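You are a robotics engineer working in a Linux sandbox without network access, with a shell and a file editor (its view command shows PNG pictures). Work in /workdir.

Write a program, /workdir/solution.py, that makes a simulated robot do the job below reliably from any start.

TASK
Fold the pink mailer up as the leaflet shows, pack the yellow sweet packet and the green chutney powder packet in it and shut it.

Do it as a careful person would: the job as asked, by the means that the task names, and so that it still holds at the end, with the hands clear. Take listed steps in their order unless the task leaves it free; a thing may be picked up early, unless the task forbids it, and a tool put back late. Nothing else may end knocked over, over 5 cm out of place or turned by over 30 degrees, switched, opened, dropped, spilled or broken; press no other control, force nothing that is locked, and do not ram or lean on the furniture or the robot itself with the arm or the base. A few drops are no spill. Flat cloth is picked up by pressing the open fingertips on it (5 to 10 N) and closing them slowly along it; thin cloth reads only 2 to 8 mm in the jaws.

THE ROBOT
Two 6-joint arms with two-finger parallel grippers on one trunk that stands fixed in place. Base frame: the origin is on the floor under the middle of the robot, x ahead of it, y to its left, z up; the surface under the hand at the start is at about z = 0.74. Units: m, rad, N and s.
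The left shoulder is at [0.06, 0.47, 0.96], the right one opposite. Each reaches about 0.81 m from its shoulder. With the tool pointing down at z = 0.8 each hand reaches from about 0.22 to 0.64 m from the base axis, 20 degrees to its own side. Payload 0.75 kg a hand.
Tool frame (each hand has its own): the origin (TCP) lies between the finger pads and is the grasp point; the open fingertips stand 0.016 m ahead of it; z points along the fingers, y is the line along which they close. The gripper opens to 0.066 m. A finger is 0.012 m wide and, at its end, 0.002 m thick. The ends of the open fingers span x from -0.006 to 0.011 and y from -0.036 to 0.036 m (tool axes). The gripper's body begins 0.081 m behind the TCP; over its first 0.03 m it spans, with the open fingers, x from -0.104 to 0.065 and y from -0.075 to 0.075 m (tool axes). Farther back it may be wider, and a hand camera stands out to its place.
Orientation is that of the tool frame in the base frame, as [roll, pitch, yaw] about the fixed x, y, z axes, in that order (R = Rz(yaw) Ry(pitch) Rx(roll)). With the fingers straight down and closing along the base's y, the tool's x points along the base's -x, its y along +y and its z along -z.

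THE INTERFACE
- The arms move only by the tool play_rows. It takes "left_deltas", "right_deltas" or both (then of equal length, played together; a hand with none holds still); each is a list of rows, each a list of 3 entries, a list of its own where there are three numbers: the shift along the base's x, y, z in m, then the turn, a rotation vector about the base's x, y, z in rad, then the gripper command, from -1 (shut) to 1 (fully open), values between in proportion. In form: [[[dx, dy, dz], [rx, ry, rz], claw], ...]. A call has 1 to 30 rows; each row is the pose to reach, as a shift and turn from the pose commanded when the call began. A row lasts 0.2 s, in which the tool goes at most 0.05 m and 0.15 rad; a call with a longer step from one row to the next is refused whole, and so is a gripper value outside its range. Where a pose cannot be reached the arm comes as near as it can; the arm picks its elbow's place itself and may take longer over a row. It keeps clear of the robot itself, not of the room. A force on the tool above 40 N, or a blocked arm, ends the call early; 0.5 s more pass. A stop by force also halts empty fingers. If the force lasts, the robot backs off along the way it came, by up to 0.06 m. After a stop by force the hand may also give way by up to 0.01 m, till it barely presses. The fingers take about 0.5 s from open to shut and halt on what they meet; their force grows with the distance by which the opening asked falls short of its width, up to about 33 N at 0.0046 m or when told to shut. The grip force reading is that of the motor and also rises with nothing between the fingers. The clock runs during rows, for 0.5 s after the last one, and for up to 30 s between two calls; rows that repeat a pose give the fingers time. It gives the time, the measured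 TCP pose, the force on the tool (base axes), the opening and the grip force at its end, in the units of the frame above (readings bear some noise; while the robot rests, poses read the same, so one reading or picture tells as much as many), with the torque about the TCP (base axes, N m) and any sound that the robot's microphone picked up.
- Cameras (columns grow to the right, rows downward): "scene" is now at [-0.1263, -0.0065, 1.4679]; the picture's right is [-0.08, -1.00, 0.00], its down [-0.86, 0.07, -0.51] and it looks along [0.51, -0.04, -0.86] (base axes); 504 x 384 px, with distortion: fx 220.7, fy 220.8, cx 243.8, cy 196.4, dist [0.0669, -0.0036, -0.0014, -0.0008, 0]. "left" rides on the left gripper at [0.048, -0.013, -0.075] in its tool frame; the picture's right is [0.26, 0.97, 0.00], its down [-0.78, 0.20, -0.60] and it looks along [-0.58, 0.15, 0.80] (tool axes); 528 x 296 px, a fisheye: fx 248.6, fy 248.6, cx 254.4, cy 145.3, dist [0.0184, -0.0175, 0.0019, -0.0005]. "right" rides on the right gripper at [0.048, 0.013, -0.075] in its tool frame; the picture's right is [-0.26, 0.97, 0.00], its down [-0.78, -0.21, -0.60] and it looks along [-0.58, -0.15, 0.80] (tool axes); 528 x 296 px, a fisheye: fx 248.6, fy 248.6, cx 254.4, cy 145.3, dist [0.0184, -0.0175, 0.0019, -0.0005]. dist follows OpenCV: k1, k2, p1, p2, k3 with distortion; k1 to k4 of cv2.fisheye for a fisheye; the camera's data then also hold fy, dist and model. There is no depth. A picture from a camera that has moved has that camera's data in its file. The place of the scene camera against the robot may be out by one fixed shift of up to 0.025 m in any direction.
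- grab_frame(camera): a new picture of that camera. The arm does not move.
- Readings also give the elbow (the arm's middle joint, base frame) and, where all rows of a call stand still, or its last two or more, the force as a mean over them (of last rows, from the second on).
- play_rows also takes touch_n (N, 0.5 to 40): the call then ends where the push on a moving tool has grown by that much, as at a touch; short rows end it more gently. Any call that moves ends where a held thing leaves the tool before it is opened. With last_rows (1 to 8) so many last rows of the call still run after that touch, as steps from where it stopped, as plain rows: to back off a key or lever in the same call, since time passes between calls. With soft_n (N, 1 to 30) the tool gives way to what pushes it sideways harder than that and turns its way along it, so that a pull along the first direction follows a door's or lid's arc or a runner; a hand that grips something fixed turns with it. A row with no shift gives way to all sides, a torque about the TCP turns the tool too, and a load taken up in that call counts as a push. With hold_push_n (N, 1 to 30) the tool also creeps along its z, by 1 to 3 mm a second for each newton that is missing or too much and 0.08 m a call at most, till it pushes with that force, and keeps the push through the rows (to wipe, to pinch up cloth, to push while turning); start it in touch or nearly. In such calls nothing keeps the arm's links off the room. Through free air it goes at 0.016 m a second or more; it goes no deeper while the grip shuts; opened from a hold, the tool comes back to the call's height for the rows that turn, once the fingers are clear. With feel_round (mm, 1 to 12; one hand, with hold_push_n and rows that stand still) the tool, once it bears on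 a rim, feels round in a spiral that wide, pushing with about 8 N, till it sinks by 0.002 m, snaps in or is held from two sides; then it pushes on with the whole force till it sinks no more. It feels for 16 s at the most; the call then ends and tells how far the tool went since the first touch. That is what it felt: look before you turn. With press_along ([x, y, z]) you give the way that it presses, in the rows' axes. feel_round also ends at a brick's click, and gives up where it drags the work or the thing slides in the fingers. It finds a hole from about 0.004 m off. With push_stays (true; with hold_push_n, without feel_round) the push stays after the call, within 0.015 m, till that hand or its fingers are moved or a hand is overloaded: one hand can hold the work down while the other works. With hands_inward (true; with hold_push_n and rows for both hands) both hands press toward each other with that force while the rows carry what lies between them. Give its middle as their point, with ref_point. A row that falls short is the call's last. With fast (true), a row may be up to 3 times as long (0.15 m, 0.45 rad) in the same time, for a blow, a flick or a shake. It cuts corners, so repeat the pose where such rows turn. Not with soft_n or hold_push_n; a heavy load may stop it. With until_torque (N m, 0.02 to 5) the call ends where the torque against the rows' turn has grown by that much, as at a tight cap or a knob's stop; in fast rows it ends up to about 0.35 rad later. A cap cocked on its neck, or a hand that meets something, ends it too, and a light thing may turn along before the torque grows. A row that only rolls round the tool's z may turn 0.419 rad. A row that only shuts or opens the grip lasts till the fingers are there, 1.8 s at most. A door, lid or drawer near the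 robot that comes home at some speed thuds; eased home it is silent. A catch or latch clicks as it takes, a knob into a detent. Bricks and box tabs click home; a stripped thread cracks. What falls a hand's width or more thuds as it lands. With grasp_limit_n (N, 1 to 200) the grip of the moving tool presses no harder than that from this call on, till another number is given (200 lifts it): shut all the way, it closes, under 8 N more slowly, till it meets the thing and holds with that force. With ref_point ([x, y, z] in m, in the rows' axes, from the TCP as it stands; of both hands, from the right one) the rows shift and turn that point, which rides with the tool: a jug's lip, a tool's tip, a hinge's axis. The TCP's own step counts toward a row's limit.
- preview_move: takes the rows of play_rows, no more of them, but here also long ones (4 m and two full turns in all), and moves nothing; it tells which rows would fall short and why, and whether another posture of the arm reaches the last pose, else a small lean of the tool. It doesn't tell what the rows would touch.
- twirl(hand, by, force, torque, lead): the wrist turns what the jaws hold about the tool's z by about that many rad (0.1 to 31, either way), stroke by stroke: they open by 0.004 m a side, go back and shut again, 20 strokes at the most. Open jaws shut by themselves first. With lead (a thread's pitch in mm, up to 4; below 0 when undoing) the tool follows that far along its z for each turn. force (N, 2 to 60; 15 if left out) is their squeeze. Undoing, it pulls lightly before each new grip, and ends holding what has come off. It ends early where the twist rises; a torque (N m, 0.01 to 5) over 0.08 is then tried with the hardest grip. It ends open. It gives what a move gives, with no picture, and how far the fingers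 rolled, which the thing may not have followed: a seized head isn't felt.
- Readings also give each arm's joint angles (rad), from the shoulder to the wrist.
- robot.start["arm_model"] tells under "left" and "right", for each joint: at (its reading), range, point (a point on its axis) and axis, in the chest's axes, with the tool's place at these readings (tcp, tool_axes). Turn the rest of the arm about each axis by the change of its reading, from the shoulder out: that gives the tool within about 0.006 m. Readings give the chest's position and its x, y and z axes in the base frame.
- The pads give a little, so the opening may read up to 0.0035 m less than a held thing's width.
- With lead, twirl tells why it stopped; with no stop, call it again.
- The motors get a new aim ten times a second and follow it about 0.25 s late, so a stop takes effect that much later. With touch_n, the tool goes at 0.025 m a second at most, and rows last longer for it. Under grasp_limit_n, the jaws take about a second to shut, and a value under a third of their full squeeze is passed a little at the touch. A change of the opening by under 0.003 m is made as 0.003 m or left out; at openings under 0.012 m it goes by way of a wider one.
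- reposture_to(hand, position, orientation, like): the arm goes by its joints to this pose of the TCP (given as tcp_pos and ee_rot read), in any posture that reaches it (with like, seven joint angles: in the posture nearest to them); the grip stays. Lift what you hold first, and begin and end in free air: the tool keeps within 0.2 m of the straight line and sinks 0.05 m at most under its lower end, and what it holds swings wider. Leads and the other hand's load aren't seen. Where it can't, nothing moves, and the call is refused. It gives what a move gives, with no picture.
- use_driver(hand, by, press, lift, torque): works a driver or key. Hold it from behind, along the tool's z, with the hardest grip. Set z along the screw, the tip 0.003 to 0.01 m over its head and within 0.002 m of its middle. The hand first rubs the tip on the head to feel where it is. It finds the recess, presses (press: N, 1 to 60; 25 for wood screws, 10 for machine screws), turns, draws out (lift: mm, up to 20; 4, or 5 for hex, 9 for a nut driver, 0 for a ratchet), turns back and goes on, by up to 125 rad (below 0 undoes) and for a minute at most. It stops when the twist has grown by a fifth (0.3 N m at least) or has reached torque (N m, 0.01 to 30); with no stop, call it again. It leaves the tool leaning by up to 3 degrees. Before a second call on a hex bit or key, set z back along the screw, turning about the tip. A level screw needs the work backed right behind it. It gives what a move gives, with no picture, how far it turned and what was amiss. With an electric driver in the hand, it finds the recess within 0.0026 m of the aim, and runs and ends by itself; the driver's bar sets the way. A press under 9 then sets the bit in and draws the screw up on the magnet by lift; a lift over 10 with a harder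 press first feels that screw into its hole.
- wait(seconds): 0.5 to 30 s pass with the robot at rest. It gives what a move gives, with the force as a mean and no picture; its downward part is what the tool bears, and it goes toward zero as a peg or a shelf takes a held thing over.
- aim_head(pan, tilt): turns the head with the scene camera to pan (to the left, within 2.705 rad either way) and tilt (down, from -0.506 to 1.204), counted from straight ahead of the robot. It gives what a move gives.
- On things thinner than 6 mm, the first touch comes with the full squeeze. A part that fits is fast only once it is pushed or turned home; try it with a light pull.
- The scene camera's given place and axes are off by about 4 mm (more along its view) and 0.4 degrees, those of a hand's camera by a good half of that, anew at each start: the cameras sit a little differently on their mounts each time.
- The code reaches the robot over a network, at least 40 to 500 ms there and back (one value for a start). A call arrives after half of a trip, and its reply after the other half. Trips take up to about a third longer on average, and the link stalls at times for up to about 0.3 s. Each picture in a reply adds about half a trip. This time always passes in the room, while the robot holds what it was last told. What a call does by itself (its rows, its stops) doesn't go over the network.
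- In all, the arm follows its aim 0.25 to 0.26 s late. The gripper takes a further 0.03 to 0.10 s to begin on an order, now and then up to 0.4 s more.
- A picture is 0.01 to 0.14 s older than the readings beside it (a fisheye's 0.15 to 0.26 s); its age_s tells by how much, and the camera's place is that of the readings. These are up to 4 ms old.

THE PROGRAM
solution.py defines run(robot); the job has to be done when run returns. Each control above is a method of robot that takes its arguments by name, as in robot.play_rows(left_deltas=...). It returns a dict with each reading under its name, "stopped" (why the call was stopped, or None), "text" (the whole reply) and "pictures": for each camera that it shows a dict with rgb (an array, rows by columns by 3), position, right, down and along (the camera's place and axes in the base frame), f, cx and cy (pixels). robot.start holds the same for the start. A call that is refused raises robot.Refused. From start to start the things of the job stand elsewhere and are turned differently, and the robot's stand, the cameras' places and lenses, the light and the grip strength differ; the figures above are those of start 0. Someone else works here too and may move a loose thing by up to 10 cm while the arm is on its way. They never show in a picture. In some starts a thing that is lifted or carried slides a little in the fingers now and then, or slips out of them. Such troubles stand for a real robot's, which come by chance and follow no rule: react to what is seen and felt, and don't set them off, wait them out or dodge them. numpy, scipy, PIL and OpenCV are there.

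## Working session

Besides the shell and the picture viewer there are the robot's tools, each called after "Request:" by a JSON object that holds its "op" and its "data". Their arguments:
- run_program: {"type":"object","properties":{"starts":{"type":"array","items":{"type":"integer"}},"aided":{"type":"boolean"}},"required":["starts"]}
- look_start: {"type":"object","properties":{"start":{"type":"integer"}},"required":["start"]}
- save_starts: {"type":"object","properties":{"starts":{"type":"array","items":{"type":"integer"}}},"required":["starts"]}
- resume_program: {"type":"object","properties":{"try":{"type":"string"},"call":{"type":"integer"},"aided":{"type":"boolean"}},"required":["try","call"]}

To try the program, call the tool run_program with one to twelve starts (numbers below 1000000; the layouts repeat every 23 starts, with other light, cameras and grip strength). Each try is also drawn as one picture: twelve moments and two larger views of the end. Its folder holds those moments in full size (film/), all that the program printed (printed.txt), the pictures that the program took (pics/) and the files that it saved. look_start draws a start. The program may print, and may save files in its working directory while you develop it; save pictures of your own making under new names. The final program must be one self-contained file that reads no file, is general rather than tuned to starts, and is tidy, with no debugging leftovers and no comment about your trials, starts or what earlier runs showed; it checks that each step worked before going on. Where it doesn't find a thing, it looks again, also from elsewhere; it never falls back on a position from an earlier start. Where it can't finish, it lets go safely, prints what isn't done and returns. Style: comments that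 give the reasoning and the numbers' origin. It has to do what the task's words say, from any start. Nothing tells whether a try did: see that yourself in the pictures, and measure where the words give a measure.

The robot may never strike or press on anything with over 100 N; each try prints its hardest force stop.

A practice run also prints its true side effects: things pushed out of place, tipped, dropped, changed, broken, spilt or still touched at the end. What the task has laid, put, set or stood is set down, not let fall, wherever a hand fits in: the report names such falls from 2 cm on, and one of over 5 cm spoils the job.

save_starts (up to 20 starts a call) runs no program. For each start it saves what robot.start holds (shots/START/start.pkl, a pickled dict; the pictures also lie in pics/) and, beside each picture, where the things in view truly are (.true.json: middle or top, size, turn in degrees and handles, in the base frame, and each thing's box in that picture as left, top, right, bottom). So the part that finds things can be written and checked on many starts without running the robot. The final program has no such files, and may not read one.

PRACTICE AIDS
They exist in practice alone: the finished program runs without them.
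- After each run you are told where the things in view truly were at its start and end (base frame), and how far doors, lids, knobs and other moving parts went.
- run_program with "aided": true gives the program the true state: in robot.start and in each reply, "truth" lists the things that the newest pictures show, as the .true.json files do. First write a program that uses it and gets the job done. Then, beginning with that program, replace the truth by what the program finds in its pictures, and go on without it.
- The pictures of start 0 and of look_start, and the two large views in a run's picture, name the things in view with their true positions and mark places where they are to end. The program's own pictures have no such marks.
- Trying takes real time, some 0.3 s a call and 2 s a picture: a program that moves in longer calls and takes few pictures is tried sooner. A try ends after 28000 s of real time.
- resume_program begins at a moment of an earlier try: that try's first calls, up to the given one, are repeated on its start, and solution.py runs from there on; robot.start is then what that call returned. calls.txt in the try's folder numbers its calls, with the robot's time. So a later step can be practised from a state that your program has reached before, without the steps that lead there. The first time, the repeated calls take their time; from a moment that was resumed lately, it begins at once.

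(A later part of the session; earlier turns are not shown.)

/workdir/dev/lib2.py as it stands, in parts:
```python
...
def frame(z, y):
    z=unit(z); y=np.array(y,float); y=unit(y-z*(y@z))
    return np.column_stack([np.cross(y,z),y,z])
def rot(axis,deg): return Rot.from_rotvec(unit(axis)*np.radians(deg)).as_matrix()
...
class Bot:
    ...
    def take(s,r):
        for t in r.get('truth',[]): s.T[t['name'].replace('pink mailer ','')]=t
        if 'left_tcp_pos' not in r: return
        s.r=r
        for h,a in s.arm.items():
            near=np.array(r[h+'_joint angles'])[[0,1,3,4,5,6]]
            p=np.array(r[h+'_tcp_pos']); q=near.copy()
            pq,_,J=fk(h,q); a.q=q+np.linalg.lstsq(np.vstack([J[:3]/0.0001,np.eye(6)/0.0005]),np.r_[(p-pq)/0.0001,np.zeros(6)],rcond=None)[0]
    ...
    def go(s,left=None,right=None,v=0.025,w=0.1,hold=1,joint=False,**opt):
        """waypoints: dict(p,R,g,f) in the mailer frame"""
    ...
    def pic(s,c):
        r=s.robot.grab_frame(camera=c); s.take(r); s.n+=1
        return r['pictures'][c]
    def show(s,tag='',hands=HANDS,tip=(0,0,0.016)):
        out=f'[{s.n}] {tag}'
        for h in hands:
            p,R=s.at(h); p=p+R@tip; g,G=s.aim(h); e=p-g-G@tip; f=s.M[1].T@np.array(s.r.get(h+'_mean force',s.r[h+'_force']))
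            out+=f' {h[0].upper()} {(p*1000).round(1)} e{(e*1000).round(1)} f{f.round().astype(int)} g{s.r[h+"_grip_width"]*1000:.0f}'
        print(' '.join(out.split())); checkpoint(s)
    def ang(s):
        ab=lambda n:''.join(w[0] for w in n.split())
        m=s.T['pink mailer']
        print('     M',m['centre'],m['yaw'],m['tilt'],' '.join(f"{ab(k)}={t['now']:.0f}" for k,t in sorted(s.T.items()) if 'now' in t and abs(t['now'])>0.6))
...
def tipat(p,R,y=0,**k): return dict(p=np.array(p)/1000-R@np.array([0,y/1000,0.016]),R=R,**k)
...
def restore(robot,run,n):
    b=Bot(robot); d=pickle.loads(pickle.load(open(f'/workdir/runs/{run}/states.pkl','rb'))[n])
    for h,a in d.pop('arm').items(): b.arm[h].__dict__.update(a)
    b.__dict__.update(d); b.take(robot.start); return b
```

```bash
cd /workdir; ls; cat mk; cat dev/lib2.py
```

```text
__pycache__
dev
mk
pics
runs
shots
solution.py
start0
v
#!/bin/bash
cd /workdir; f=""; for a in "$@"; do f="$f dev/$a.py"; done; cat $f > solution.py; python3 -m py_compile solution.py
import numpy as np, cv2, pickle
from scipy.spatial.transform import Rotation as Rot
np.set_printoptions(precision=4,suppress=True,linewidth=200)
HANDS=('left','right'); SIDE={'left':1,'right':-1}
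U,V,UP=np.eye(3)
def unit(v):
    v=np.array(v,float); return v/np.linalg.norm(v)
def frame(z, y):
    z=unit(z); y=np.array(y,float); y=unit(y-z*(y@z))
    return np.column_stack([np.cross(y,z),y,z])
def rot(axis,deg): return Rot.from_rotvec(unit(axis)*np.radians(deg)).as_matrix()
def expm(v): return Rot.from_rotvec(v).as_matrix()
def logm(R): return Rot.from_matrix(R).as_rotvec()
def Rz(a): c,s=np.cos(a),np.sin(a); return np.array([[c,-s,0],[s,c,0],[0,0,1]])
def Ry(a): c,s=np.cos(a),np.sin(a); return np.array([[c,0,s],[0,1,0],[-s,0,c]])
def wrap(a): return (a+np.pi)%(2*np.pi)-np.pi
def shoulder(h): return np.array([0.06,0.47*SIDE[h],0.96])
def ik(h,p,R,near=None):
    s=-SIDE[h]; w=np.array(p)-0.1997*R[:,2]-shoulder(h)
    a=np.arctan2(w[1],w[0]); r=np.hypot(w[0],w[1]); d=np.linalg.norm(w)
    L1,L2,off=0.3058,0.3,np.arctan2(0.0595,0.3)
    e=np.arccos(np.clip((d*d-L1*L1-L2*L2)/(2*L1*L2),-1,1))
    q2=np.arctan2(r,w[2])-np.arctan2(L2*np.sin(e),L1+L2*np.cos(e))-off; q4=e+off
    M=(Rz(a)@Ry(q2+q4)).T@R
    q6=np.arccos(np.clip(M[2,2],-1,1)); q5=np.arctan2(M[1,2],M[0,2]); q7=np.arctan2(M[2,1],-M[2,0])
    q=np.array([s*a,q2,q4,s*q5,q6,s*q7])
    if near is not None:
        o=q.copy(); o[3]=wrap(o[3]+np.pi); o[4]*=-1; o[5]=wrap(o[5]+np.pi)
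        if abs(wrap(o[3]-near[3]))<abs(wrap(q[3]-near[3])): q=o
    return q
def fk(h,q):
    s=-SIDE[h]; A=Rz(s*q[0]); sh=shoulder(h)
    el=sh+A@Ry(q[1])@[0.0595,0,0.3]; R4=A@Ry(q[1]+q[2]); w=el+R4@[0,0,0.3]
    R5=R4@Rz(s*q[3]); R6=R5@Ry(q[4]); R=R6@Rz(s*q[5]); p=w+0.1997*R[:,2]
    ax=np.array([s*A[:,2],A[:,1],A[:,1],s*R4[:,2],R5[:,1],s*R6[:,2]])
    J=np.vstack([np.cross(ax,p-np.array([sh,sh,el,w,w,w])).T,ax.T])
    return p,R,J
DEAD=np.array([4.5,11,8,2.5,2,5])/1000
KP=np.array([43,130,100,78,37,10.4])
LOG=[]
class Arm:
    def __init__(s,h):
        s.h=h; s.off=np.zeros(6); s.shift=np.zeros(3); s.tilt=np.eye(3); s.dir=np.zeros(6); s.bias=np.zeros(6); s.push=np.zeros(3)
    def true(s,q):
        p,R,_=fk(s.h,q+s.off); sh=shoulder(s.h); return sh+s.tilt@(p-sh)+s.shift,s.tilt@R
    def joints(s,p,R,near=None):
        sh=shoulder(s.h); return ik(s.h,sh+s.tilt.T@(p-s.shift-sh),s.tilt.T@R,near)-s.off
    def order(s,q,push):
        J=fk(s.h,q)[2]
        return q+0.035*J[2]+DEAD*s.dir+s.bias+J[:3].T@push/KP
class Bot:
    def __init__(s,robot):
        s.robot=robot; s.arm={h:Arm(h) for h in HANDS}; s.T={}; s.n=0; s.take(robot.start); s.M=(np.zeros(3),np.eye(3))
        for h,a in s.arm.items():
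            a.cmd=fk(h,a.q)[:2]; a.goal=a.q.copy(); a.grip=s.r[h+'_grip_width']
    def take(s,r):
        for t in r.get('truth',[]): s.T[t['name'].replace('pink mailer ','')]=t
        if 'left_tcp_pos' not in r: return
        s.r=r
        for h,a in s.arm.items():
            near=np.array(r[h+'_joint angles'])[[0,1,3,4,5,6]]
            p=np.array(r[h+'_tcp_pos']); q=near.copy()
            pq,_,J=fk(h,q); a.q=q+np.linalg.lstsq(np.vstack([J[:3]/0.0001,np.eye(6)/0.0005]),np.r_[(p-pq)/0.0001,np.zeros(6)],rcond=None)[0]
    def local(s,p,R): return s.M[1].T@(p-s.M[0]),s.M[1].T@R
    def world(s,p,R): return s.M[0]+s.M[1]@p,s.M[1]@R
    def at(s,h): return s.local(*s.arm[h].true(s.arm[h].q))
    def aim(s,h): return s.local(*s.arm[h].true(s.arm[h].goal))
    def sync(s,h,p,R):
        a=s.arm[h]; s.take(s.robot.reposture_to(hand=h,position=list(map(float,p)),orientation=Rot.from_matrix(R).as_euler('xyz').tolist())); s.n+=1
        a.cmd=(np.array(p,float),R); a.goal=a.q.copy(); a.dir[:]=0
    def send(s,orders,**opt):
        """orders: hand -> list of (q_cmd, width)"""
        N=len(next(iter(orders.values())))
        for i in range(0,N,30):
            kw={}; last={}
            for h,L in orders.items():
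                a=s.arm[h]; rows=[]
                for q,g in L[i:i+30]:
                    p,R,_=fk(h,q); rows.append([(p-a.cmd[0]).tolist(),logm(R@a.cmd[1].T).tolist(),float(np.clip(g/0.033-1,-1,1))])
                kw[h+'_deltas']=rows; last[h]=(p,R),g
            s.take(s.robot.play_rows(**kw,**opt)); s.n+=1
            for h in orders:
                a=s.arm[h]; a.cmd,a.grip=last[h]; LOG.append((h,s.n,a.goal.copy(),ik(h,*a.cmd,a.q),a.q.copy(),a.dir.copy(),np.r_[s.r.get(h+'_mean force',s.r[h+'_force']),s.r[h+'_wrist_torque']]))
            odd=[l for l in s.r['text'].split('\n') if not l.startswith(('t:','left_','right_','chest','head','left joints','right joints','stops so'))]
            if odd: print('  >>',odd)
            if s.r['stopped'] or any('reach' in l or 'short' in l for l in odd):
                for h in orders:
                    a=s.arm[h]; a.cmd=fk(h,a.q)[:2]; a.goal=a.q.copy(); a.push=np.zeros(3)
                return False
        return True
    def go(s,left=None,right=None,v=0.025,w=0.1,hold=1,joint=False,**opt):
        """waypoints: dict(p,R,g,f) in the mailer frame"""
        paths={h:(p if isinstance(p,list) else [p]) for h,p in (('left',left),('right',right)) if p is not None}
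        K=max(len(p) for p in paths.values()); orders={h:[] for h in paths}
        for k in range(K):
            seg={}; n=1
            for h,P in paths.items():
                a=s.arm[h]; t=P[min(k,len(P)-1)]; p0,R0=s.aim(h); g0=orders[h][-1][1] if orders[h] else a.grip
                p1,R1=np.array(t.get('p',p0),float),t.get('R',R0); f1=s.M[1]@t['f'] if 'f' in t else a.push
                q1=a.joints(*s.world(p1,R1),None if joint else a.goal); rv=logm(R1@R0.T)
                if q1[2]<0.3 or q1[1]>1.22 or q1[4]>2.19 or abs(q1[5])>3.05 or abs(q1[4])<0.15: print('  !reach',h,k,q1)
                seg[h]=(p0,R0,p1,rv,a.goal.copy(),q1,a.push,f1,g0,t.get('g',g0))
                n=max(n,t.get('n',1),np.linalg.norm(p1-p0)/v,np.linalg.norm(rv)/w,abs(q1-a.goal).max()/(w if joint else 1.5*w),np.linalg.norm(f1-a.push)/4)
                if joint: n=max(n,abs(q1-a.goal)[:3].max()*0.5/v)
            n=int(np.ceil(n-1e-6))
            for h,(p0,R0,p1,rv,q0,q1,f0,f1,g0,g1) in seg.items():
                a=s.arm[h]
                for i in range(1,n+1):
                    f=i/n
                    q=q0+f*(q1-q0) if joint else a.joints(*s.world(p0+f*(p1-p0),expm(rv*f)@R0),a.goal)
                    a.dir=np.clip(a.dir+np.clip((q-a.goal)/0.001,-1,1),-1,1); a.goal=q; a.push=f0+f*(f1-f0)
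                    orders[h].append((a.order(q,a.push),g1))
        for h in orders: orders[h]+=[orders[h][-1]]*hold
        return s.send(orders,**opt)
    def settle(s,*hands,tol=0.001,tries=4):
        for _ in range(tries):
            orders={}
            for h in hands:
                a=s.arm[h]; e=a.goal-a.q
                if np.linalg.norm(a.true(a.q)[0]-a.true(a.goal)[0])<tol: continue
                big=abs(e)>0.001; same=big&(e*a.dir>0)
                a.bias=np.clip(a.bias+np.where(same,e,0.5*e*big),-0.02,0.02); a.dir=np.where(big,np.sign(e),a.dir*0.5)
                orders[h]=[(a.order(a.goal,a.push),a.grip)]*2
            if not orders: return
            s.send(orders)
    def pic(s,c):
        r=s.robot.grab_frame(camera=c); s.take(r); s.n+=1
        return r['pictures'][c]
    def show(s,tag='',hands=HANDS,tip=(0,0,0.016)):
        out=f'[{s.n}] {tag}'
        for h in hands:
            p,R=s.at(h); p=p+R@tip; g,G=s.aim(h); e=p-g-G@tip; f=s.M[1].T@np.array(s.r.get(h+'_mean force',s.r[h+'_force']))
            out+=f' {h[0].upper()} {(p*1000).round(1)} e{(e*1000).round(1)} f{f.round().astype(int)} g{s.r[h+"_grip_width"]*1000:.0f}'
        print(' '.join(out.split())); checkpoint(s)
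    def ang(s):
        ab=lambda n:''.join(w[0] for w in n.split())
        m=s.T['pink mailer']
        print('     M',m['centre'],m['yaw'],m['tilt'],' '.join(f"{ab(k)}={t['now']:.0f}" for k,t in sorted(s.T.items()) if 'now' in t and abs(t['now'])>0.6))
    def mailer(s):
        m=s.T['pink mailer']
        s.M=np.array([m['centre'][0],m['centre'][1],0.74]),Rz(np.radians(m['yaw']+90))
def tipat(p,R,y=0,**k): return dict(p=np.array(p)/1000-R@np.array([0,y/1000,0.016]),R=R,**k)
def cal3(b):
    for h,off,sh,tl in (('left',[21,7,-3,-79,-31,-38],[-8,-9,0],[8,-4,0]),('right',[11,-2,-8,-36,-21,4],[-8,4,-1],[-10,1,0])):
        a=b.arm[h]; a.off=np.array(off)/1000; a.shift=np.array(sh)/1000; a.tilt=expm(np.array(tl)/1000)
STATES={}
def checkpoint(b):
    STATES[b.n]=pickle.dumps({k:v for k,v in b.__dict__.items() if k not in('robot','r','arm')}|{'arm':{h:a.__dict__ for h,a in b.arm.items()}})
    pickle.dump(STATES,open('states.pkl','wb')); pickle.dump(LOG,open('log.pkl','wb'))
def restore(robot,run,n):
    b=Bot(robot); d=pickle.loads(pickle.load(open(f'/workdir/runs/{run}/states.pkl','rb'))[n])
    for h,a in d.pop('arm').items(): b.arm[h].__dict__.update(a)
    b.__dict__.update(d); b.take(robot.start); return b
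```

```bash
cd /workdir; cat dev/e3.py; cat dev/sheet.py; cat dev/vis0.py; ls runs; ls runs/011_start3; tail -30 runs/011_start3/calls.txt
```

```text
def run(robot):
    b=restore(robot,'010_start3',33); D=frame([0,0,-1],[0,1,0])
    RL=frame([0,-0.6,-0.8],[0,1,0])
    b.go(left=[dict(f=[0,0,0]),tipat([0,20,15],RL),tipat([0,70,15],RL)]); b.go(left=[tipat([0,70,0],RL),dict(f=[0,0,-6])],v=0.005)
    a=b.arm['right']; b.mailer(); R=rot(U,15)@D
    T=lambda:(0,-b.r['right_grip_width']/2,0.016)
    b.go(right=tipat([0,-226,12],R,-33,g=0.066)); b.go(right=tipat([0,-224,-1],R,-33),v=0.004); b.show('down',['right'],T())
    a.goal=a.q.copy(); a.dir[:]=0; b.go(right=dict())
    b.go(right=dict(g=0.048),hold=2); b.show('close',['right'],T()); b.ang()
    def arc(L):
        b.go(right=[tipat([0,-90.8-r*np.cos(np.radians(t)),1.3+r*np.sin(np.radians(t))],R,-24) for t,r in L],v=0.008); b.show(f'arc{L[-1]}',['right'],T()); b.ang()
    for L in ([(3,124),(10,124)],[(20,122),(30,120)],[(40,116),(50,110)],[(60,108),(70,105)]): arc(L)
    b.pic('right')
    for t in (90,110,130):
        arc([(t-10,105),(t,105)]); arc([(t-20,105),(t-40,105),(t-55,105)]); arc([(t-30,105),(t-10,105)])
    b.pic('right'); b.pic('scene')
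    arc([(100,105),(80,105),(60,105)])
    for i in range(2): b.take(robot.wait(seconds=15)); b.n+=1; b.ang()
    b.show()
import sys,glob,cv2,numpy as np,os,re
# sheet.py RUN [cols] [scale] [from] [to] [cams]
a=sys.argv; run=sorted(glob.glob(f'/workdir/runs/{a[1]}*'))[-1] if a[1]!='last' else sorted(glob.glob('/workdir/runs/*'),key=os.path.getmtime)[-1]
cols=int(a[2]) if len(a)>2 else 3; sc=float(a[3]) if len(a)>3 else 1
lo=int(a[4]) if len(a)>4 else 1; hi=int(a[5]) if len(a)>5 else 9999; cams=a[6] if len(a)>6 else 'lrs'
T=[]
for f in sorted(glob.glob(run+'/pics/*.png')):
    n=os.path.basename(f)[:-4]; k=int(n.split('_')[0])
    if not lo<=k<=hi or n.split('_')[1][0] not in cams: continue
    im=cv2.imread(f)
    if 'scene' in n:
        import json; j=json.load(open(f[:-4]+'.json')); X=np.array([0.38,0,0.8])-j['position']
        z=X@j['along']; u=int(j['cx']+j['f']*(X@j['right'])/z); v=int(j['cy']+j['f']*(X@j['down'])/z)
        im=cv2.resize(cv2.getRectSubPix(im,(198,111),(u,v)),(528,296),interpolation=cv2.INTER_CUBIC)
    else: im=im[::-1,::-1]
    im=(255*(im/255.)**0.75).astype(np.uint8)
    im=cv2.resize(im,None,fx=sc,fy=sc,interpolation=cv2.INTER_AREA if sc<1 else cv2.INTER_CUBIC)
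    cv2.putText(im,n,(5,18),0,0.55,(0,255,255),2); T.append(im)
while len(T)%cols: T.append(T[0]*0)
cv2.imwrite('/workdir/v/s.png',np.vstack([np.hstack(T[i:i+cols]) for i in range(0,len(T),cols)])); print(run,len(T))
from lib import *
import pickle
from scipy.optimize import least_squares
from scipy import ndimage as ndi
def project(pic,Xc):
    x=Xc[:,0]; y=Xc[:,1]; z=Xc[:,2]; k=pic['dist']
    if pic['model']=='fisheye':
        r=np.hypot(x,y)+1e-12; t=np.arctan2(r,z); t2=t*t
        s=t*(1+t2*(k[0]+t2*(k[1]+t2*(k[2]+t2*k[3]))))/r; a,b=x*s,y*s
    else:
        a,b=x/z,y/z; r2=a*a+b*b; s=1+r2*(k[0]+r2*(k[1]+r2*k[4]))
        a,b=a*s+2*k[2]*a*b+k[3]*(r2+2*a*a),b*s+k[2]*(r2+2*b*b)+2*k[3]*a*b
    return np.c_[pic['cx']+pic['f']*a,pic['cy']+pic['fy']*b]
def campose(pic):
    C=np.column_stack([pic['right'],pic['down'],pic['along']]); return np.array(pic['position']),Rot.from_matrix(C).as_matrix()
def rectify(pic,c,C,w=0.0026,res=0.0005):
    U,V=np.meshgrid(np.arange(0.30,-0.135,-res),np.arange(0.24,-0.24,-res),indexing='ij')
    X=np.c_[U.ravel(),V.ravel(),np.full(U.size,w)]
    uv=project(pic,(X-c)@C).astype(np.float32)
    return cv2.remap(pic['rgb'],uv[:,0].reshape(U.shape),uv[:,1].reshape(U.shape),cv2.INTER_LINEAR)
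HALF=np.array([[-118.5,14],[-118.5,87],[-117.5,112],[-102.5,137.5],[-61,137.5],[np.nan]*2,[-58,140],[-58,152],[np.nan]*2,[-53.8,162],[-52.3,220.3],[np.nan]*2,[-17,220.3],[17,220.3],[np.nan]*2,[52.3,220.3],[53.8,162],[np.nan]*2,[58,152],[58,140],[np.nan]*2,[61,137.5],[102,137.5],[116.5,112],[np.nan]*2,[127,98],[137,112],[150,123.5],[167,131],[185,133.5],[203,132.5],[220,86],[np.nan]*2,[233,75],[267,74.5],[279,69],[285,57],[285.5,0]])/1000
def samples(H,step=0.004):
    P=[];N=[]
    for sg in (1,-1):
        for a,b in zip(H[:-1],H[1:]):
            if np.isnan(a[0]+b[0]): continue
            L=np.linalg.norm(b-a); n=max(1,int(L/step)); t=(np.arange(n)+0.5)/n; d=(b-a)/L
            P.append((a+t[:,None]*(b-a))*[1,sg]); N.append(np.tile(np.array([-d[1],d[0]])*[1,sg],(n,1)))
    return np.vstack(P),np.vstack(N)
def feat(pic):
    im=cv2.GaussianBlur(pic['rgb'].astype(np.float32),(0,0),0.7)
    return (im[...,2]-im[...,1])/(im.sum(2)+30)*3,im.mean(2),(im[...,0]-im[...,1])/(im.sum(2)+30)*3
def fitpose(pic,c,C,H,ranges=(25,15,8,4,3)):
    P,N=samples(H); X=np.c_[P,np.full(len(P),0.0018)]; X2=X+np.c_[N,np.zeros(len(N))]*0.001
    F,G,A=feat(pic); dark=ndi.binary_dilation(G<0.45*np.percentile(G,80),iterations=3)
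    for rg in ranges:
        uv=project(pic,(X-c)@C); t=project(pic,(X+np.c_[-N[:,1],N[:,0],0*N[:,0]]*0.001-c)@C)-uv
        n=np.c_[-t[:,1],t[:,0]]; n/=np.linalg.norm(n,axis=1)[:,None]; n*=np.sign(((project(pic,(X2-c)@C)-uv)*n).sum(1))[:,None]
        s=np.arange(-rg-2,rg+2.01,0.5); Q=uv[:,None]+s[None,:,None]*n[:,None]
        g=ndi.map_coordinates(F,[Q[...,1],Q[...,0]],order=1,cval=np.nan); dk=ndi.map_coordinates(dark.astype(np.uint8),[Q[...,1],Q[...,0]],order=0,cval=1)
        d=np.nan_to_num(g[:,:-4]-g[:,4:])*(1-dk[:,2:-2]); k=d[:,1:-1].argmax(1)+1; i=np.arange(len(k))
        ok=(d[i,k]>0.12)&(dk[i,k+2]==0)&(((X-c)@C)[:,2]>0.02)
        sub=0.5*(d[i,k-1]-d[i,k+1])/np.minimum(d[i,k-1]-2*d[i,k]+d[i,k+1],-1e-6)
        E=uv+(s[k+2]+0.5*np.clip(sub,-1,1))[:,None]*n
        def res(x): return ((project(pic,(X[ok]-c-x[:3])@(Rot.from_rotvec(x[3:]).as_matrix()@C))-E[ok])*n[ok]).sum(1)
        r=least_squares(lambda x:np.r_[res(x),x[:3]/0.02,x[3:]/0.1],np.zeros(6),loss='soft_l1',f_scale=max(0.5,rg/8)); x=r.x
        c=c+x[:3]; C=Rot.from_rotvec(x[3:]).as_matrix()@C
    e=r.fun[:-6]; cov=np.linalg.inv(r.jac.T@r.jac)
    return c,C,ok.sum(),np.median(abs(e)),cov
003_start0
004_start3
005_start3
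006_start16
006_start3
007_start3
008_start3
009_start3
010_start3
011_start3
calls.txt
film
film.png
log.pkl
pics
printed.txt
solution.py
states.pkl
29 39.0 s play_rows
30 40.6 s play_rows
31 42.0 s play_rows
32 52.5 s wait
33 52.6 s grab_frame
34 55.6 s play_rows
35 57.6 s play_rows
36 58.7 s play_rows
37 60.3 s play_rows
38 61.3 s play_rows
39 62.4 s play_rows
40 63.8 s play_rows
41 65.8 s play_rows
42 67.7 s play_rows
43 69.7 s play_rows
44 69.8 s grab_frame
45 71.8 s play_rows
46 75.5 s play_rows
47 78.5 s play_rows
48 80.9 s play_rows
49 84.5 s play_rows
50 87.4 s play_rows
51 89.8 s play_rows
52 93.4 s play_rows
53 96.4 s play_rows
54 96.4 s grab_frame
55 96.5 s grab_frame
56 100.3 s play_rows
57 115.9 s wait
58 131.4 s wait
```

View /workdir/start0/pics/000_scene.png

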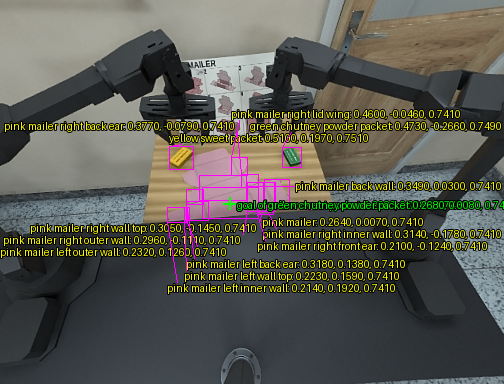

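```bash
cd /workdir; cat runs/011_start3/printed.txt | tail -50; ls v; ls runs/011_start3/film runs/011_start3/pics
```

```text
[37] down R [ -0.5 -224. -0.2] e[-0.6 -0.1 0.7] f[-3 -4 7] g66
[39] close R [ 0.5 -219.7 1.8] e[ 1. -3.9 -0.3] f[-1 -3 1] g49
     M [0.336, -0.015, 0.741] -90.0 0 rwt=4
[40] arc(10, 124) R [ -0.5 -216.6 21.7] e[-0.5 -3.3 -1. ] f[-1 -4 -2] g49
     M [0.336, -0.015, 0.741] -90.0 0 riw=5 row=4 rwt=10
[41] arc(30, 120) R [ 0.1 -198.6 59.6] e[ 0.1 -3.5 -1.6] f[-1 -3 -2] g49
     M [0.336, -0.015, 0.741] -90.0 0 riw=13 row=14 rwt=19
[42] arc(50, 110) R [ 1.8 -164.8 84.5] e[ 1.8 -3. -1.1] f[-2 -4 1] g49
     M [0.336, -0.015, 0.741] -90.0 0 riw=15 row=28 rwt=30
[43] arc(70, 105) R [ 2.4 -128.3 99.5] e[ 2.4 -1.3 -0.5] f[-2 -4 1] g49
     M [0.336, -0.015, 0.741] -90.0 0 riw=13 row=51 rwt=29
[45] arc(90, 105) R [ 2.2 -91.8 107.2] e[ 2.2 -0.7 0.9] f[-1 -4 1] g49
     M [0.336, -0.015, 0.741] -90.0 0 riw=11 row=74 rwt=26
[46] arc(35, 105) R [ 0.5 -178.1 59.6] e[ 0.5 -1. -1.9] f[0 0 2] g49
     M [0.336, -0.015, 0.741] -90.0 0 riw=3 row=34 rwt=13
[47] arc(80, 105) R [ 0.6 -109.4 103.7] e[ 0.6 -0.1 -1. ] f[-3 -3 0] g49
     M [0.336, -0.015, 0.741] -90.0 0 riw=6 row=70 rwt=18
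[48] arc(110, 105) R [ 1.2 -56.1 99.8] e[ 1.2 -1. -0.1] f[-2 -4 1] g49
     M [0.336, -0.015, 0.741] -90.0 0 riw=6 row=99 rwt=19
[49] arc(55, 105) R [ 0.1 -150.5 86.4] e[ 0.1 0.8 -0.9] f[ 2 2 -1] g49
     M [0.336, -0.015, 0.741] -90.0 0 riw=4 row=49 rwt=14
[50] arc(100, 105) R [ 1.4 -74.2 104.1] e[ 1.4 -1.4 -0.6] f[-3 -4 1] g49
     M [0.336, -0.015, 0.741] -90.0 0 riw=4 row=92 rwt=15
[51] arc(130, 105) R [ 1.5 -24.3 81.6] e[ 1.5 -0.8 -0.1] f[-2 -4 1] g49
     M [0.336, -0.015, 0.741] -90.0 0 riw=5 row=120 rwt=17
[52] arc(75, 105) R [ 0.2 -118.6 101.6] e[ 0.2 -0.4 -1.1] f[ 2 3 -1] g49
     M [0.336, -0.015, 0.741] -90.0 0 riw=4 row=68 rwt=14
[53] arc(120, 105) R [ 1.3 -39.1 91.8] e[ 1.3 -0.6 -0.4] f[-3 -5 1] g49
     M [0.336, -0.015, 0.741] -90.0 0 riw=4 row=112 rwt=15
[56] arc(60, 105) R [ -0.2 -143.3 90.9] e[-0.2 0.3 -1.3] f[2 3 0] g49
     M [0.336, -0.015, 0.741] -90.0 0 riw=4 row=60 rwt=14
     M [0.336, -0.015, 0.741] -90.0 0 riw=4 row=60 rwt=14
     M [0.336, -0.015, 0.741] -90.0 0 riw=4 row=60 rwt=14
[58] L [ 0.5 69.1 1.1] e[ 1.5 -1.9 1.1] f[-2 1 16] g0 R [ -0.1 -120. 97.1] e[-0.1 0.1 -1.4] f[ 2 3 -1] g49
a.png
b.png
c.png
s.png
runs/011_start3/film:
00_0s.png
01_12s.png
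02_18s.png
03_30s.png
04_42s.png
05_58s.png
06_64s.png
07_76s.png
08_87s.png
09_96s.png
10_116s.png
11_131s.png

runs/011_start3/pics:
042_right.json
042_right.png
056_right.json
056_right.png
070_right.json
070_right.png
071_scene.json
071_scene.png
```

View /workdir/runs/011_start3/film.png

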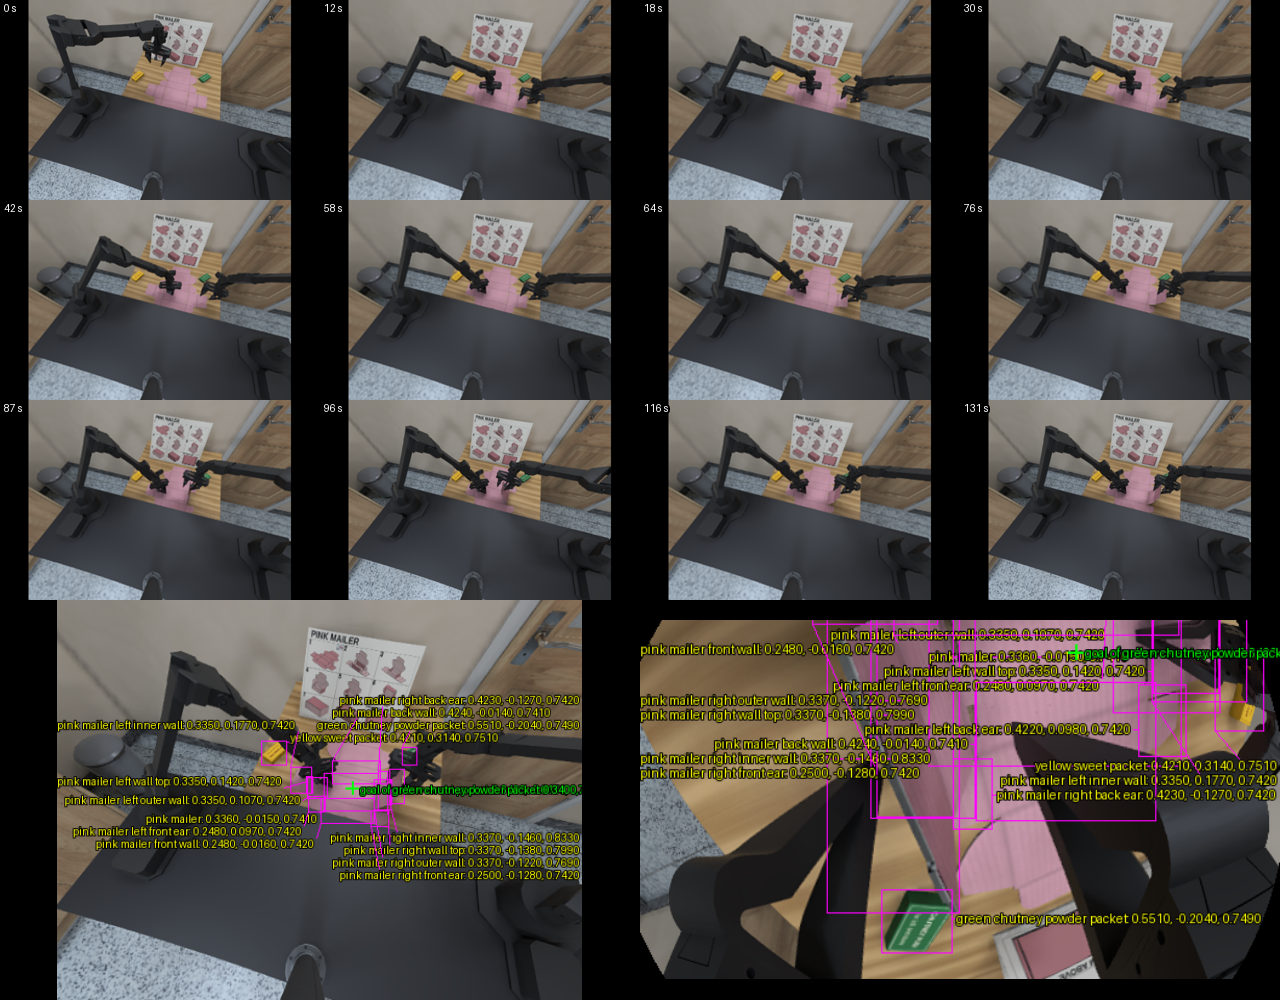

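```bash
cd /workdir; cat > dev/e4.py <<'E'
def run(robot):
    b=restore(robot,'011_start3',58); D=frame([0,0,-1],[0,1,0])
    RL=frame([0,-0.6,-0.8],[0,1,0])
    b.go(right=[tipat([0,-175,140],rot(U,15)@D,-24),tipat([0,-200,140],rot(U,15)@D,-24)]); b.pic('right'); b.ang()
    b.go(left=[dict(f=[0,0,0]),tipat([0,70,15],RL),tipat([0,85,15],RL)]); b.go(left=[tipat([0,85,0],RL),dict(f=[0,0,-3])],v=0.005)
    R=rot(U,40)@D
    b.go(right=[tipat([0,-200,100],R,g=0),tipat([0,-170,35],R)])
    def arc(L):
        b.go(right=[tipat([0,-90.8-r*np.cos(np.radians(t)),1.3+r*np.sin(np.radians(t))],RR) for t,r,RR in L],v=0.008); b.show(f'arc{L[-1][:2]}',['right']); b.ang()
    R2=rot(U,25)@D
    arc([(45,52,R),(70,52,R),(90,52,R)])
    arc([(110,52,R),(130,52,R2)])
    arc([(145,52,R2)])
    arc([(120,52,R2),(90,52,R),(60,52,R),(45,60,R)])
    arc([(70,52,R),(90,52,R),(110,52,R),(130,52,R2),(145,52,R2),(160,52,R2)])
    arc([(140,52,R2),(120,52,R2),(90,52,R),(60,52,R),(45,60,R)])
    arc([(70,52,R),(90,52,R),(110,52,R),(130,52,R2),(145,52,R2),(160,52,R2),(175,52,R2)])
    b.pic('right')
    arc([(160,52,R2),(140,52,R2),(120,52,R2),(90,52,R),(60,52,R),(45,60,R)])
    b.pic('right'); b.ang()
E
./mk lib2 e4
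```

```text
(no output)
```

Request:
{"op": "resume_program", "data": {"try": "011_start3", "call": 58, "aided": true}}

```text
start 3: the program ran to its end; ended at 170 s after 15 calls; force stops 1, the hardest at 40 N; side effects: none; picture: runs/012_start3/film.png
truly, at the start (base frame, m): pink mailer middle [0.334, -0.015, 0.741], turned -90.0 degrees; yellow sweet packet middle [0.421, 0.314, 0.751], turned 158.0 degrees; pink mailer inside top [0.338, -0.015, 0.743], turned -90.0 degrees; green chutney powder packet middle [0.551, -0.204, 0.749], turned -39.0 degrees; pink mailer left wall top middle [0.334, 0.143, 0.741], turned to 0.0 degrees (shut 90.0, open 0.0); pink mailer left inner wall middle [0.334, 0.177, 0.741], turned to 0.0 degrees (shut 90.0, open 0.0); pink mailer left back ear middle [0.421, 0.098, 0.741], turned to 0.0 degrees (shut 90.0, open 0.0); pink mailer left outer wall middle [0.334, 0.108, 0.741], turned to -0.0 degrees (shut 90.0, open 0.0); pink mailer left lid wing middle [0.509, 0.088, 0.741], turned to 0.0 degrees (shut 90.0, open 0.0); pink mailer left front ear middle [0.248, 0.098, 0.741], turned to -0.0 degrees (shut 90.0, open 0.0); pink mailer back wall middle [0.423, -0.015, 0.741], turned to -0.0 degrees (shut 90.0, open 0.0); pink mailer lid middle [0.509, -0.015, 0.741], turned to -0.0 degrees (shut 90.0, open 0.0); pink mailer front wall middle [0.247, -0.015, 0.741], turned to 0.0 degrees (shut 90.0, open 0.0); pink mailer tuck flap middle [0.592, -0.015, 0.741], turned to -0.0 degrees (shut 90.0, open 0.0); pink mailer right back ear middle [0.421, -0.127, 0.741], turned to 0.0 degrees (shut 90.0, open 0.0); pink mailer right outer wall middle [0.334, -0.137, 0.741], turned to -0.0 degrees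 (shut 90.0, open 0.0)
truly, at the end (base frame, m): pink mailer middle [0.344, 0.042, 0.742], turned -97.0 degrees; yellow sweet packet middle [0.421, 0.314, 0.751], turned 158.0 degrees; pink mailer inside top [0.348, 0.042, 0.743], turned -97.0 degrees; green chutney powder packet middle [0.551, -0.204, 0.749], turned -39.0 degrees; pink mailer front wall middle [0.257, 0.053, 0.742], turned to 0.0 degrees (shut 90.0, open 0.0); pink mailer left outer wall middle [0.359, 0.164, 0.742], turned to 0.0 degrees (shut 90.0, open 0.0); pink mailer right wall top middle [0.331, -0.061, 0.807], turned to 13.5 degrees (shut 90.0, open 0.0); pink mailer right inner wall middle [0.332, -0.059, 0.841], turned to 3.5 degrees (shut 90.0, open 0.0); pink mailer back wall middle [0.432, 0.032, 0.742], turned to -0.0 degrees (shut 90.0, open 0.0); pink mailer left front ear middle [0.272, 0.165, 0.742], turned to 0.2 degrees (shut 90.0, open 0.0); pink mailer right outer wall middle [0.332, -0.055, 0.772], turned to 77.4 degrees (shut 90.0, open 0.0); pink mailer left wall top middle [0.363, 0.199, 0.742], turned to 0.0 degrees (shut 90.0, open 0.0); pink mailer left back ear middle [0.444, 0.144, 0.742], turned to 0.1 degrees (shut 90.0, open 0.0); pink mailer right back ear middle [0.416, -0.08, 0.742], turned to 0.4 degrees (shut 90.0, open 0.0); pink mailer right front ear middle [0.244, -0.059, 0.742], turned to 0.1 degrees (shut 90.0, open 0.0); pink mailer left inner wall middle [0.367, 0.233, 0.742], turned to -0.0 degrees (shut 90.0, open 0.0)
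truly, parts that move: pink mailer left wall top turns from 90 (shut) to 0 (open) degrees: 0 at the start, 0 to 0 on the way, 0 at the end; pink mailer left inner wall turns from 90 (shut) to 0 (open) degrees: 0 at the start, 0 to 0 on the way, -0 at the end; pink mailer left back ear turns from 90 (shut) to 0 (open) degrees: 0 at the start, 0 to 0.1 on the way, 0.1 at the end; pink mailer left outer wall turns from 90 (shut) to 0 (open) degrees: -0 at the start, -0 to 0.3 on the way, 0 at the end; pink mailer left lid wing turns from 90 (shut) to 0 (open) degrees: 0 at the start, 0 to 0 on the way, 0 at the end; pink mailer left front ear turns from 90 (shut) to 0 (open) degrees: -0 at the start, -0 to 0.2 on the way, 0.2 at the end; pink mailer back wall turns from 90 (shut) to 0 (open) degrees: -0 at the start, -0 to -0 on the way, -0 at the end; pink mailer lid turns from 90 (shut) to 0 (open) degrees: -0 at the start, -0 to -0 on the way, 0 at the end
     M [0.336, -0.015, 0.741] -90.0 0 riw=4 row=60 rwt=14
[64] arc(90, 52) R [ 2.6 -90.3 53.1] e[ 2.5 0.5 -0.3] f[-2 -3 1] g0
     M [0.336, -0.015, 0.742] -90.0 0 riw=3 row=92 rwt=13
[65] arc(130, 52) R [ 1.9 -58.1 41.5] e[ 1.9 -0.7 0.4] f[-2 -4 2] g0
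     M [0.336, -0.015, 0.741] -90.0 0 riw=3 row=130 rwt=13
[66] arc(145, 52) R [ 2.2 -49.9 33.7] e[ 2.1 -1.8 2.6] f[-5 -9 8] g0
     M [0.336, -0.015, 0.741] -90.0 0 riw=3 row=141 rwt=13
[67] arc(45, 60) R [ -0.5 -133.7 44.5] e[-0.5 -0.5 0.7] f[ 2 1 -2] g0
     M [0.336, -0.015, 0.741] -90.0 0 riw=3 row=74 rwt=13
  >> ['stopped in row 21 (left hand): the force on the tool passed its limit at 40 N (the readings are from after the stop); the commanded pose is now the measured one']
[68] arc(160, 52) R [ 5.9 -46.1 34.2] e[-0. 0. 0.] f[0 0 5] g0
     M [0.34, -0.011, 0.741] -89.0 0 riw=3 row=141 rwt=13
[69] arc(45, 60) R [ 1.6 -131. 51.9] e[1.5 2.3 8.1] f[ 2 1 -2] g0
     M [0.338, 0.005, 0.742] -92.0 0 riw=3 row=77 rwt=13
[70] arc(175, 52) R [ 2.2 -35.1 15.5] e[2.2 3.9 9.7] f[-2 -2 4] g0
     M [0.344, 0.042, 0.741] -97.0 0 riw=4 row=91 rwt=15
[72] arc(45, 60) R [ 2. -130.5 51.4] e[2. 2.7 7.7] f[ 2 1 -2] g0
     M [0.344, 0.042, 0.742] -97.0 0 riw=4 row=77 rwt=14
     M [0.344, 0.042, 0.742] -97.0 0 riw=4 row=77 rwt=14
```

```bash
cd /workdir; cat > dev/e4.py <<'E'
def run(robot):
    b=restore(robot,'012_start3',65); D=frame([0,0,-1],[0,1,0])
    R=rot(U,40)@D
    def arc(L,sh=True):
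        b.go(right=[tipat([0,-90.8-r*np.cos(np.radians(t)),1.3+r*np.sin(np.radians(t))],RR) for t,r,RR in L],v=0.012); print(L[-1][0],b.T['right outer wall']['now'],b.r['t'])
    R2=rot(U,25)@D
    back=[(120,52,R2),(90,52,R),(60,52,R),(50,60,R)]
    fwd=[(70,52,R),(90,52,R),(110,52,R),(130,52,R2)]
    arc(back)
    for i in range(3): arc(fwd); arc(back)
    for T in (5,25,30):
        arc(fwd); b.take(robot.wait(seconds=T)); arc(back)
    b.take(robot.wait(seconds=30)); b.ang()
    for i in range(2):
        arc(fwd+[(138,52,R2)]); b.take(robot.wait(seconds=20)); arc(back)
E
./mk lib2 e4
```

```text
(no output)
```

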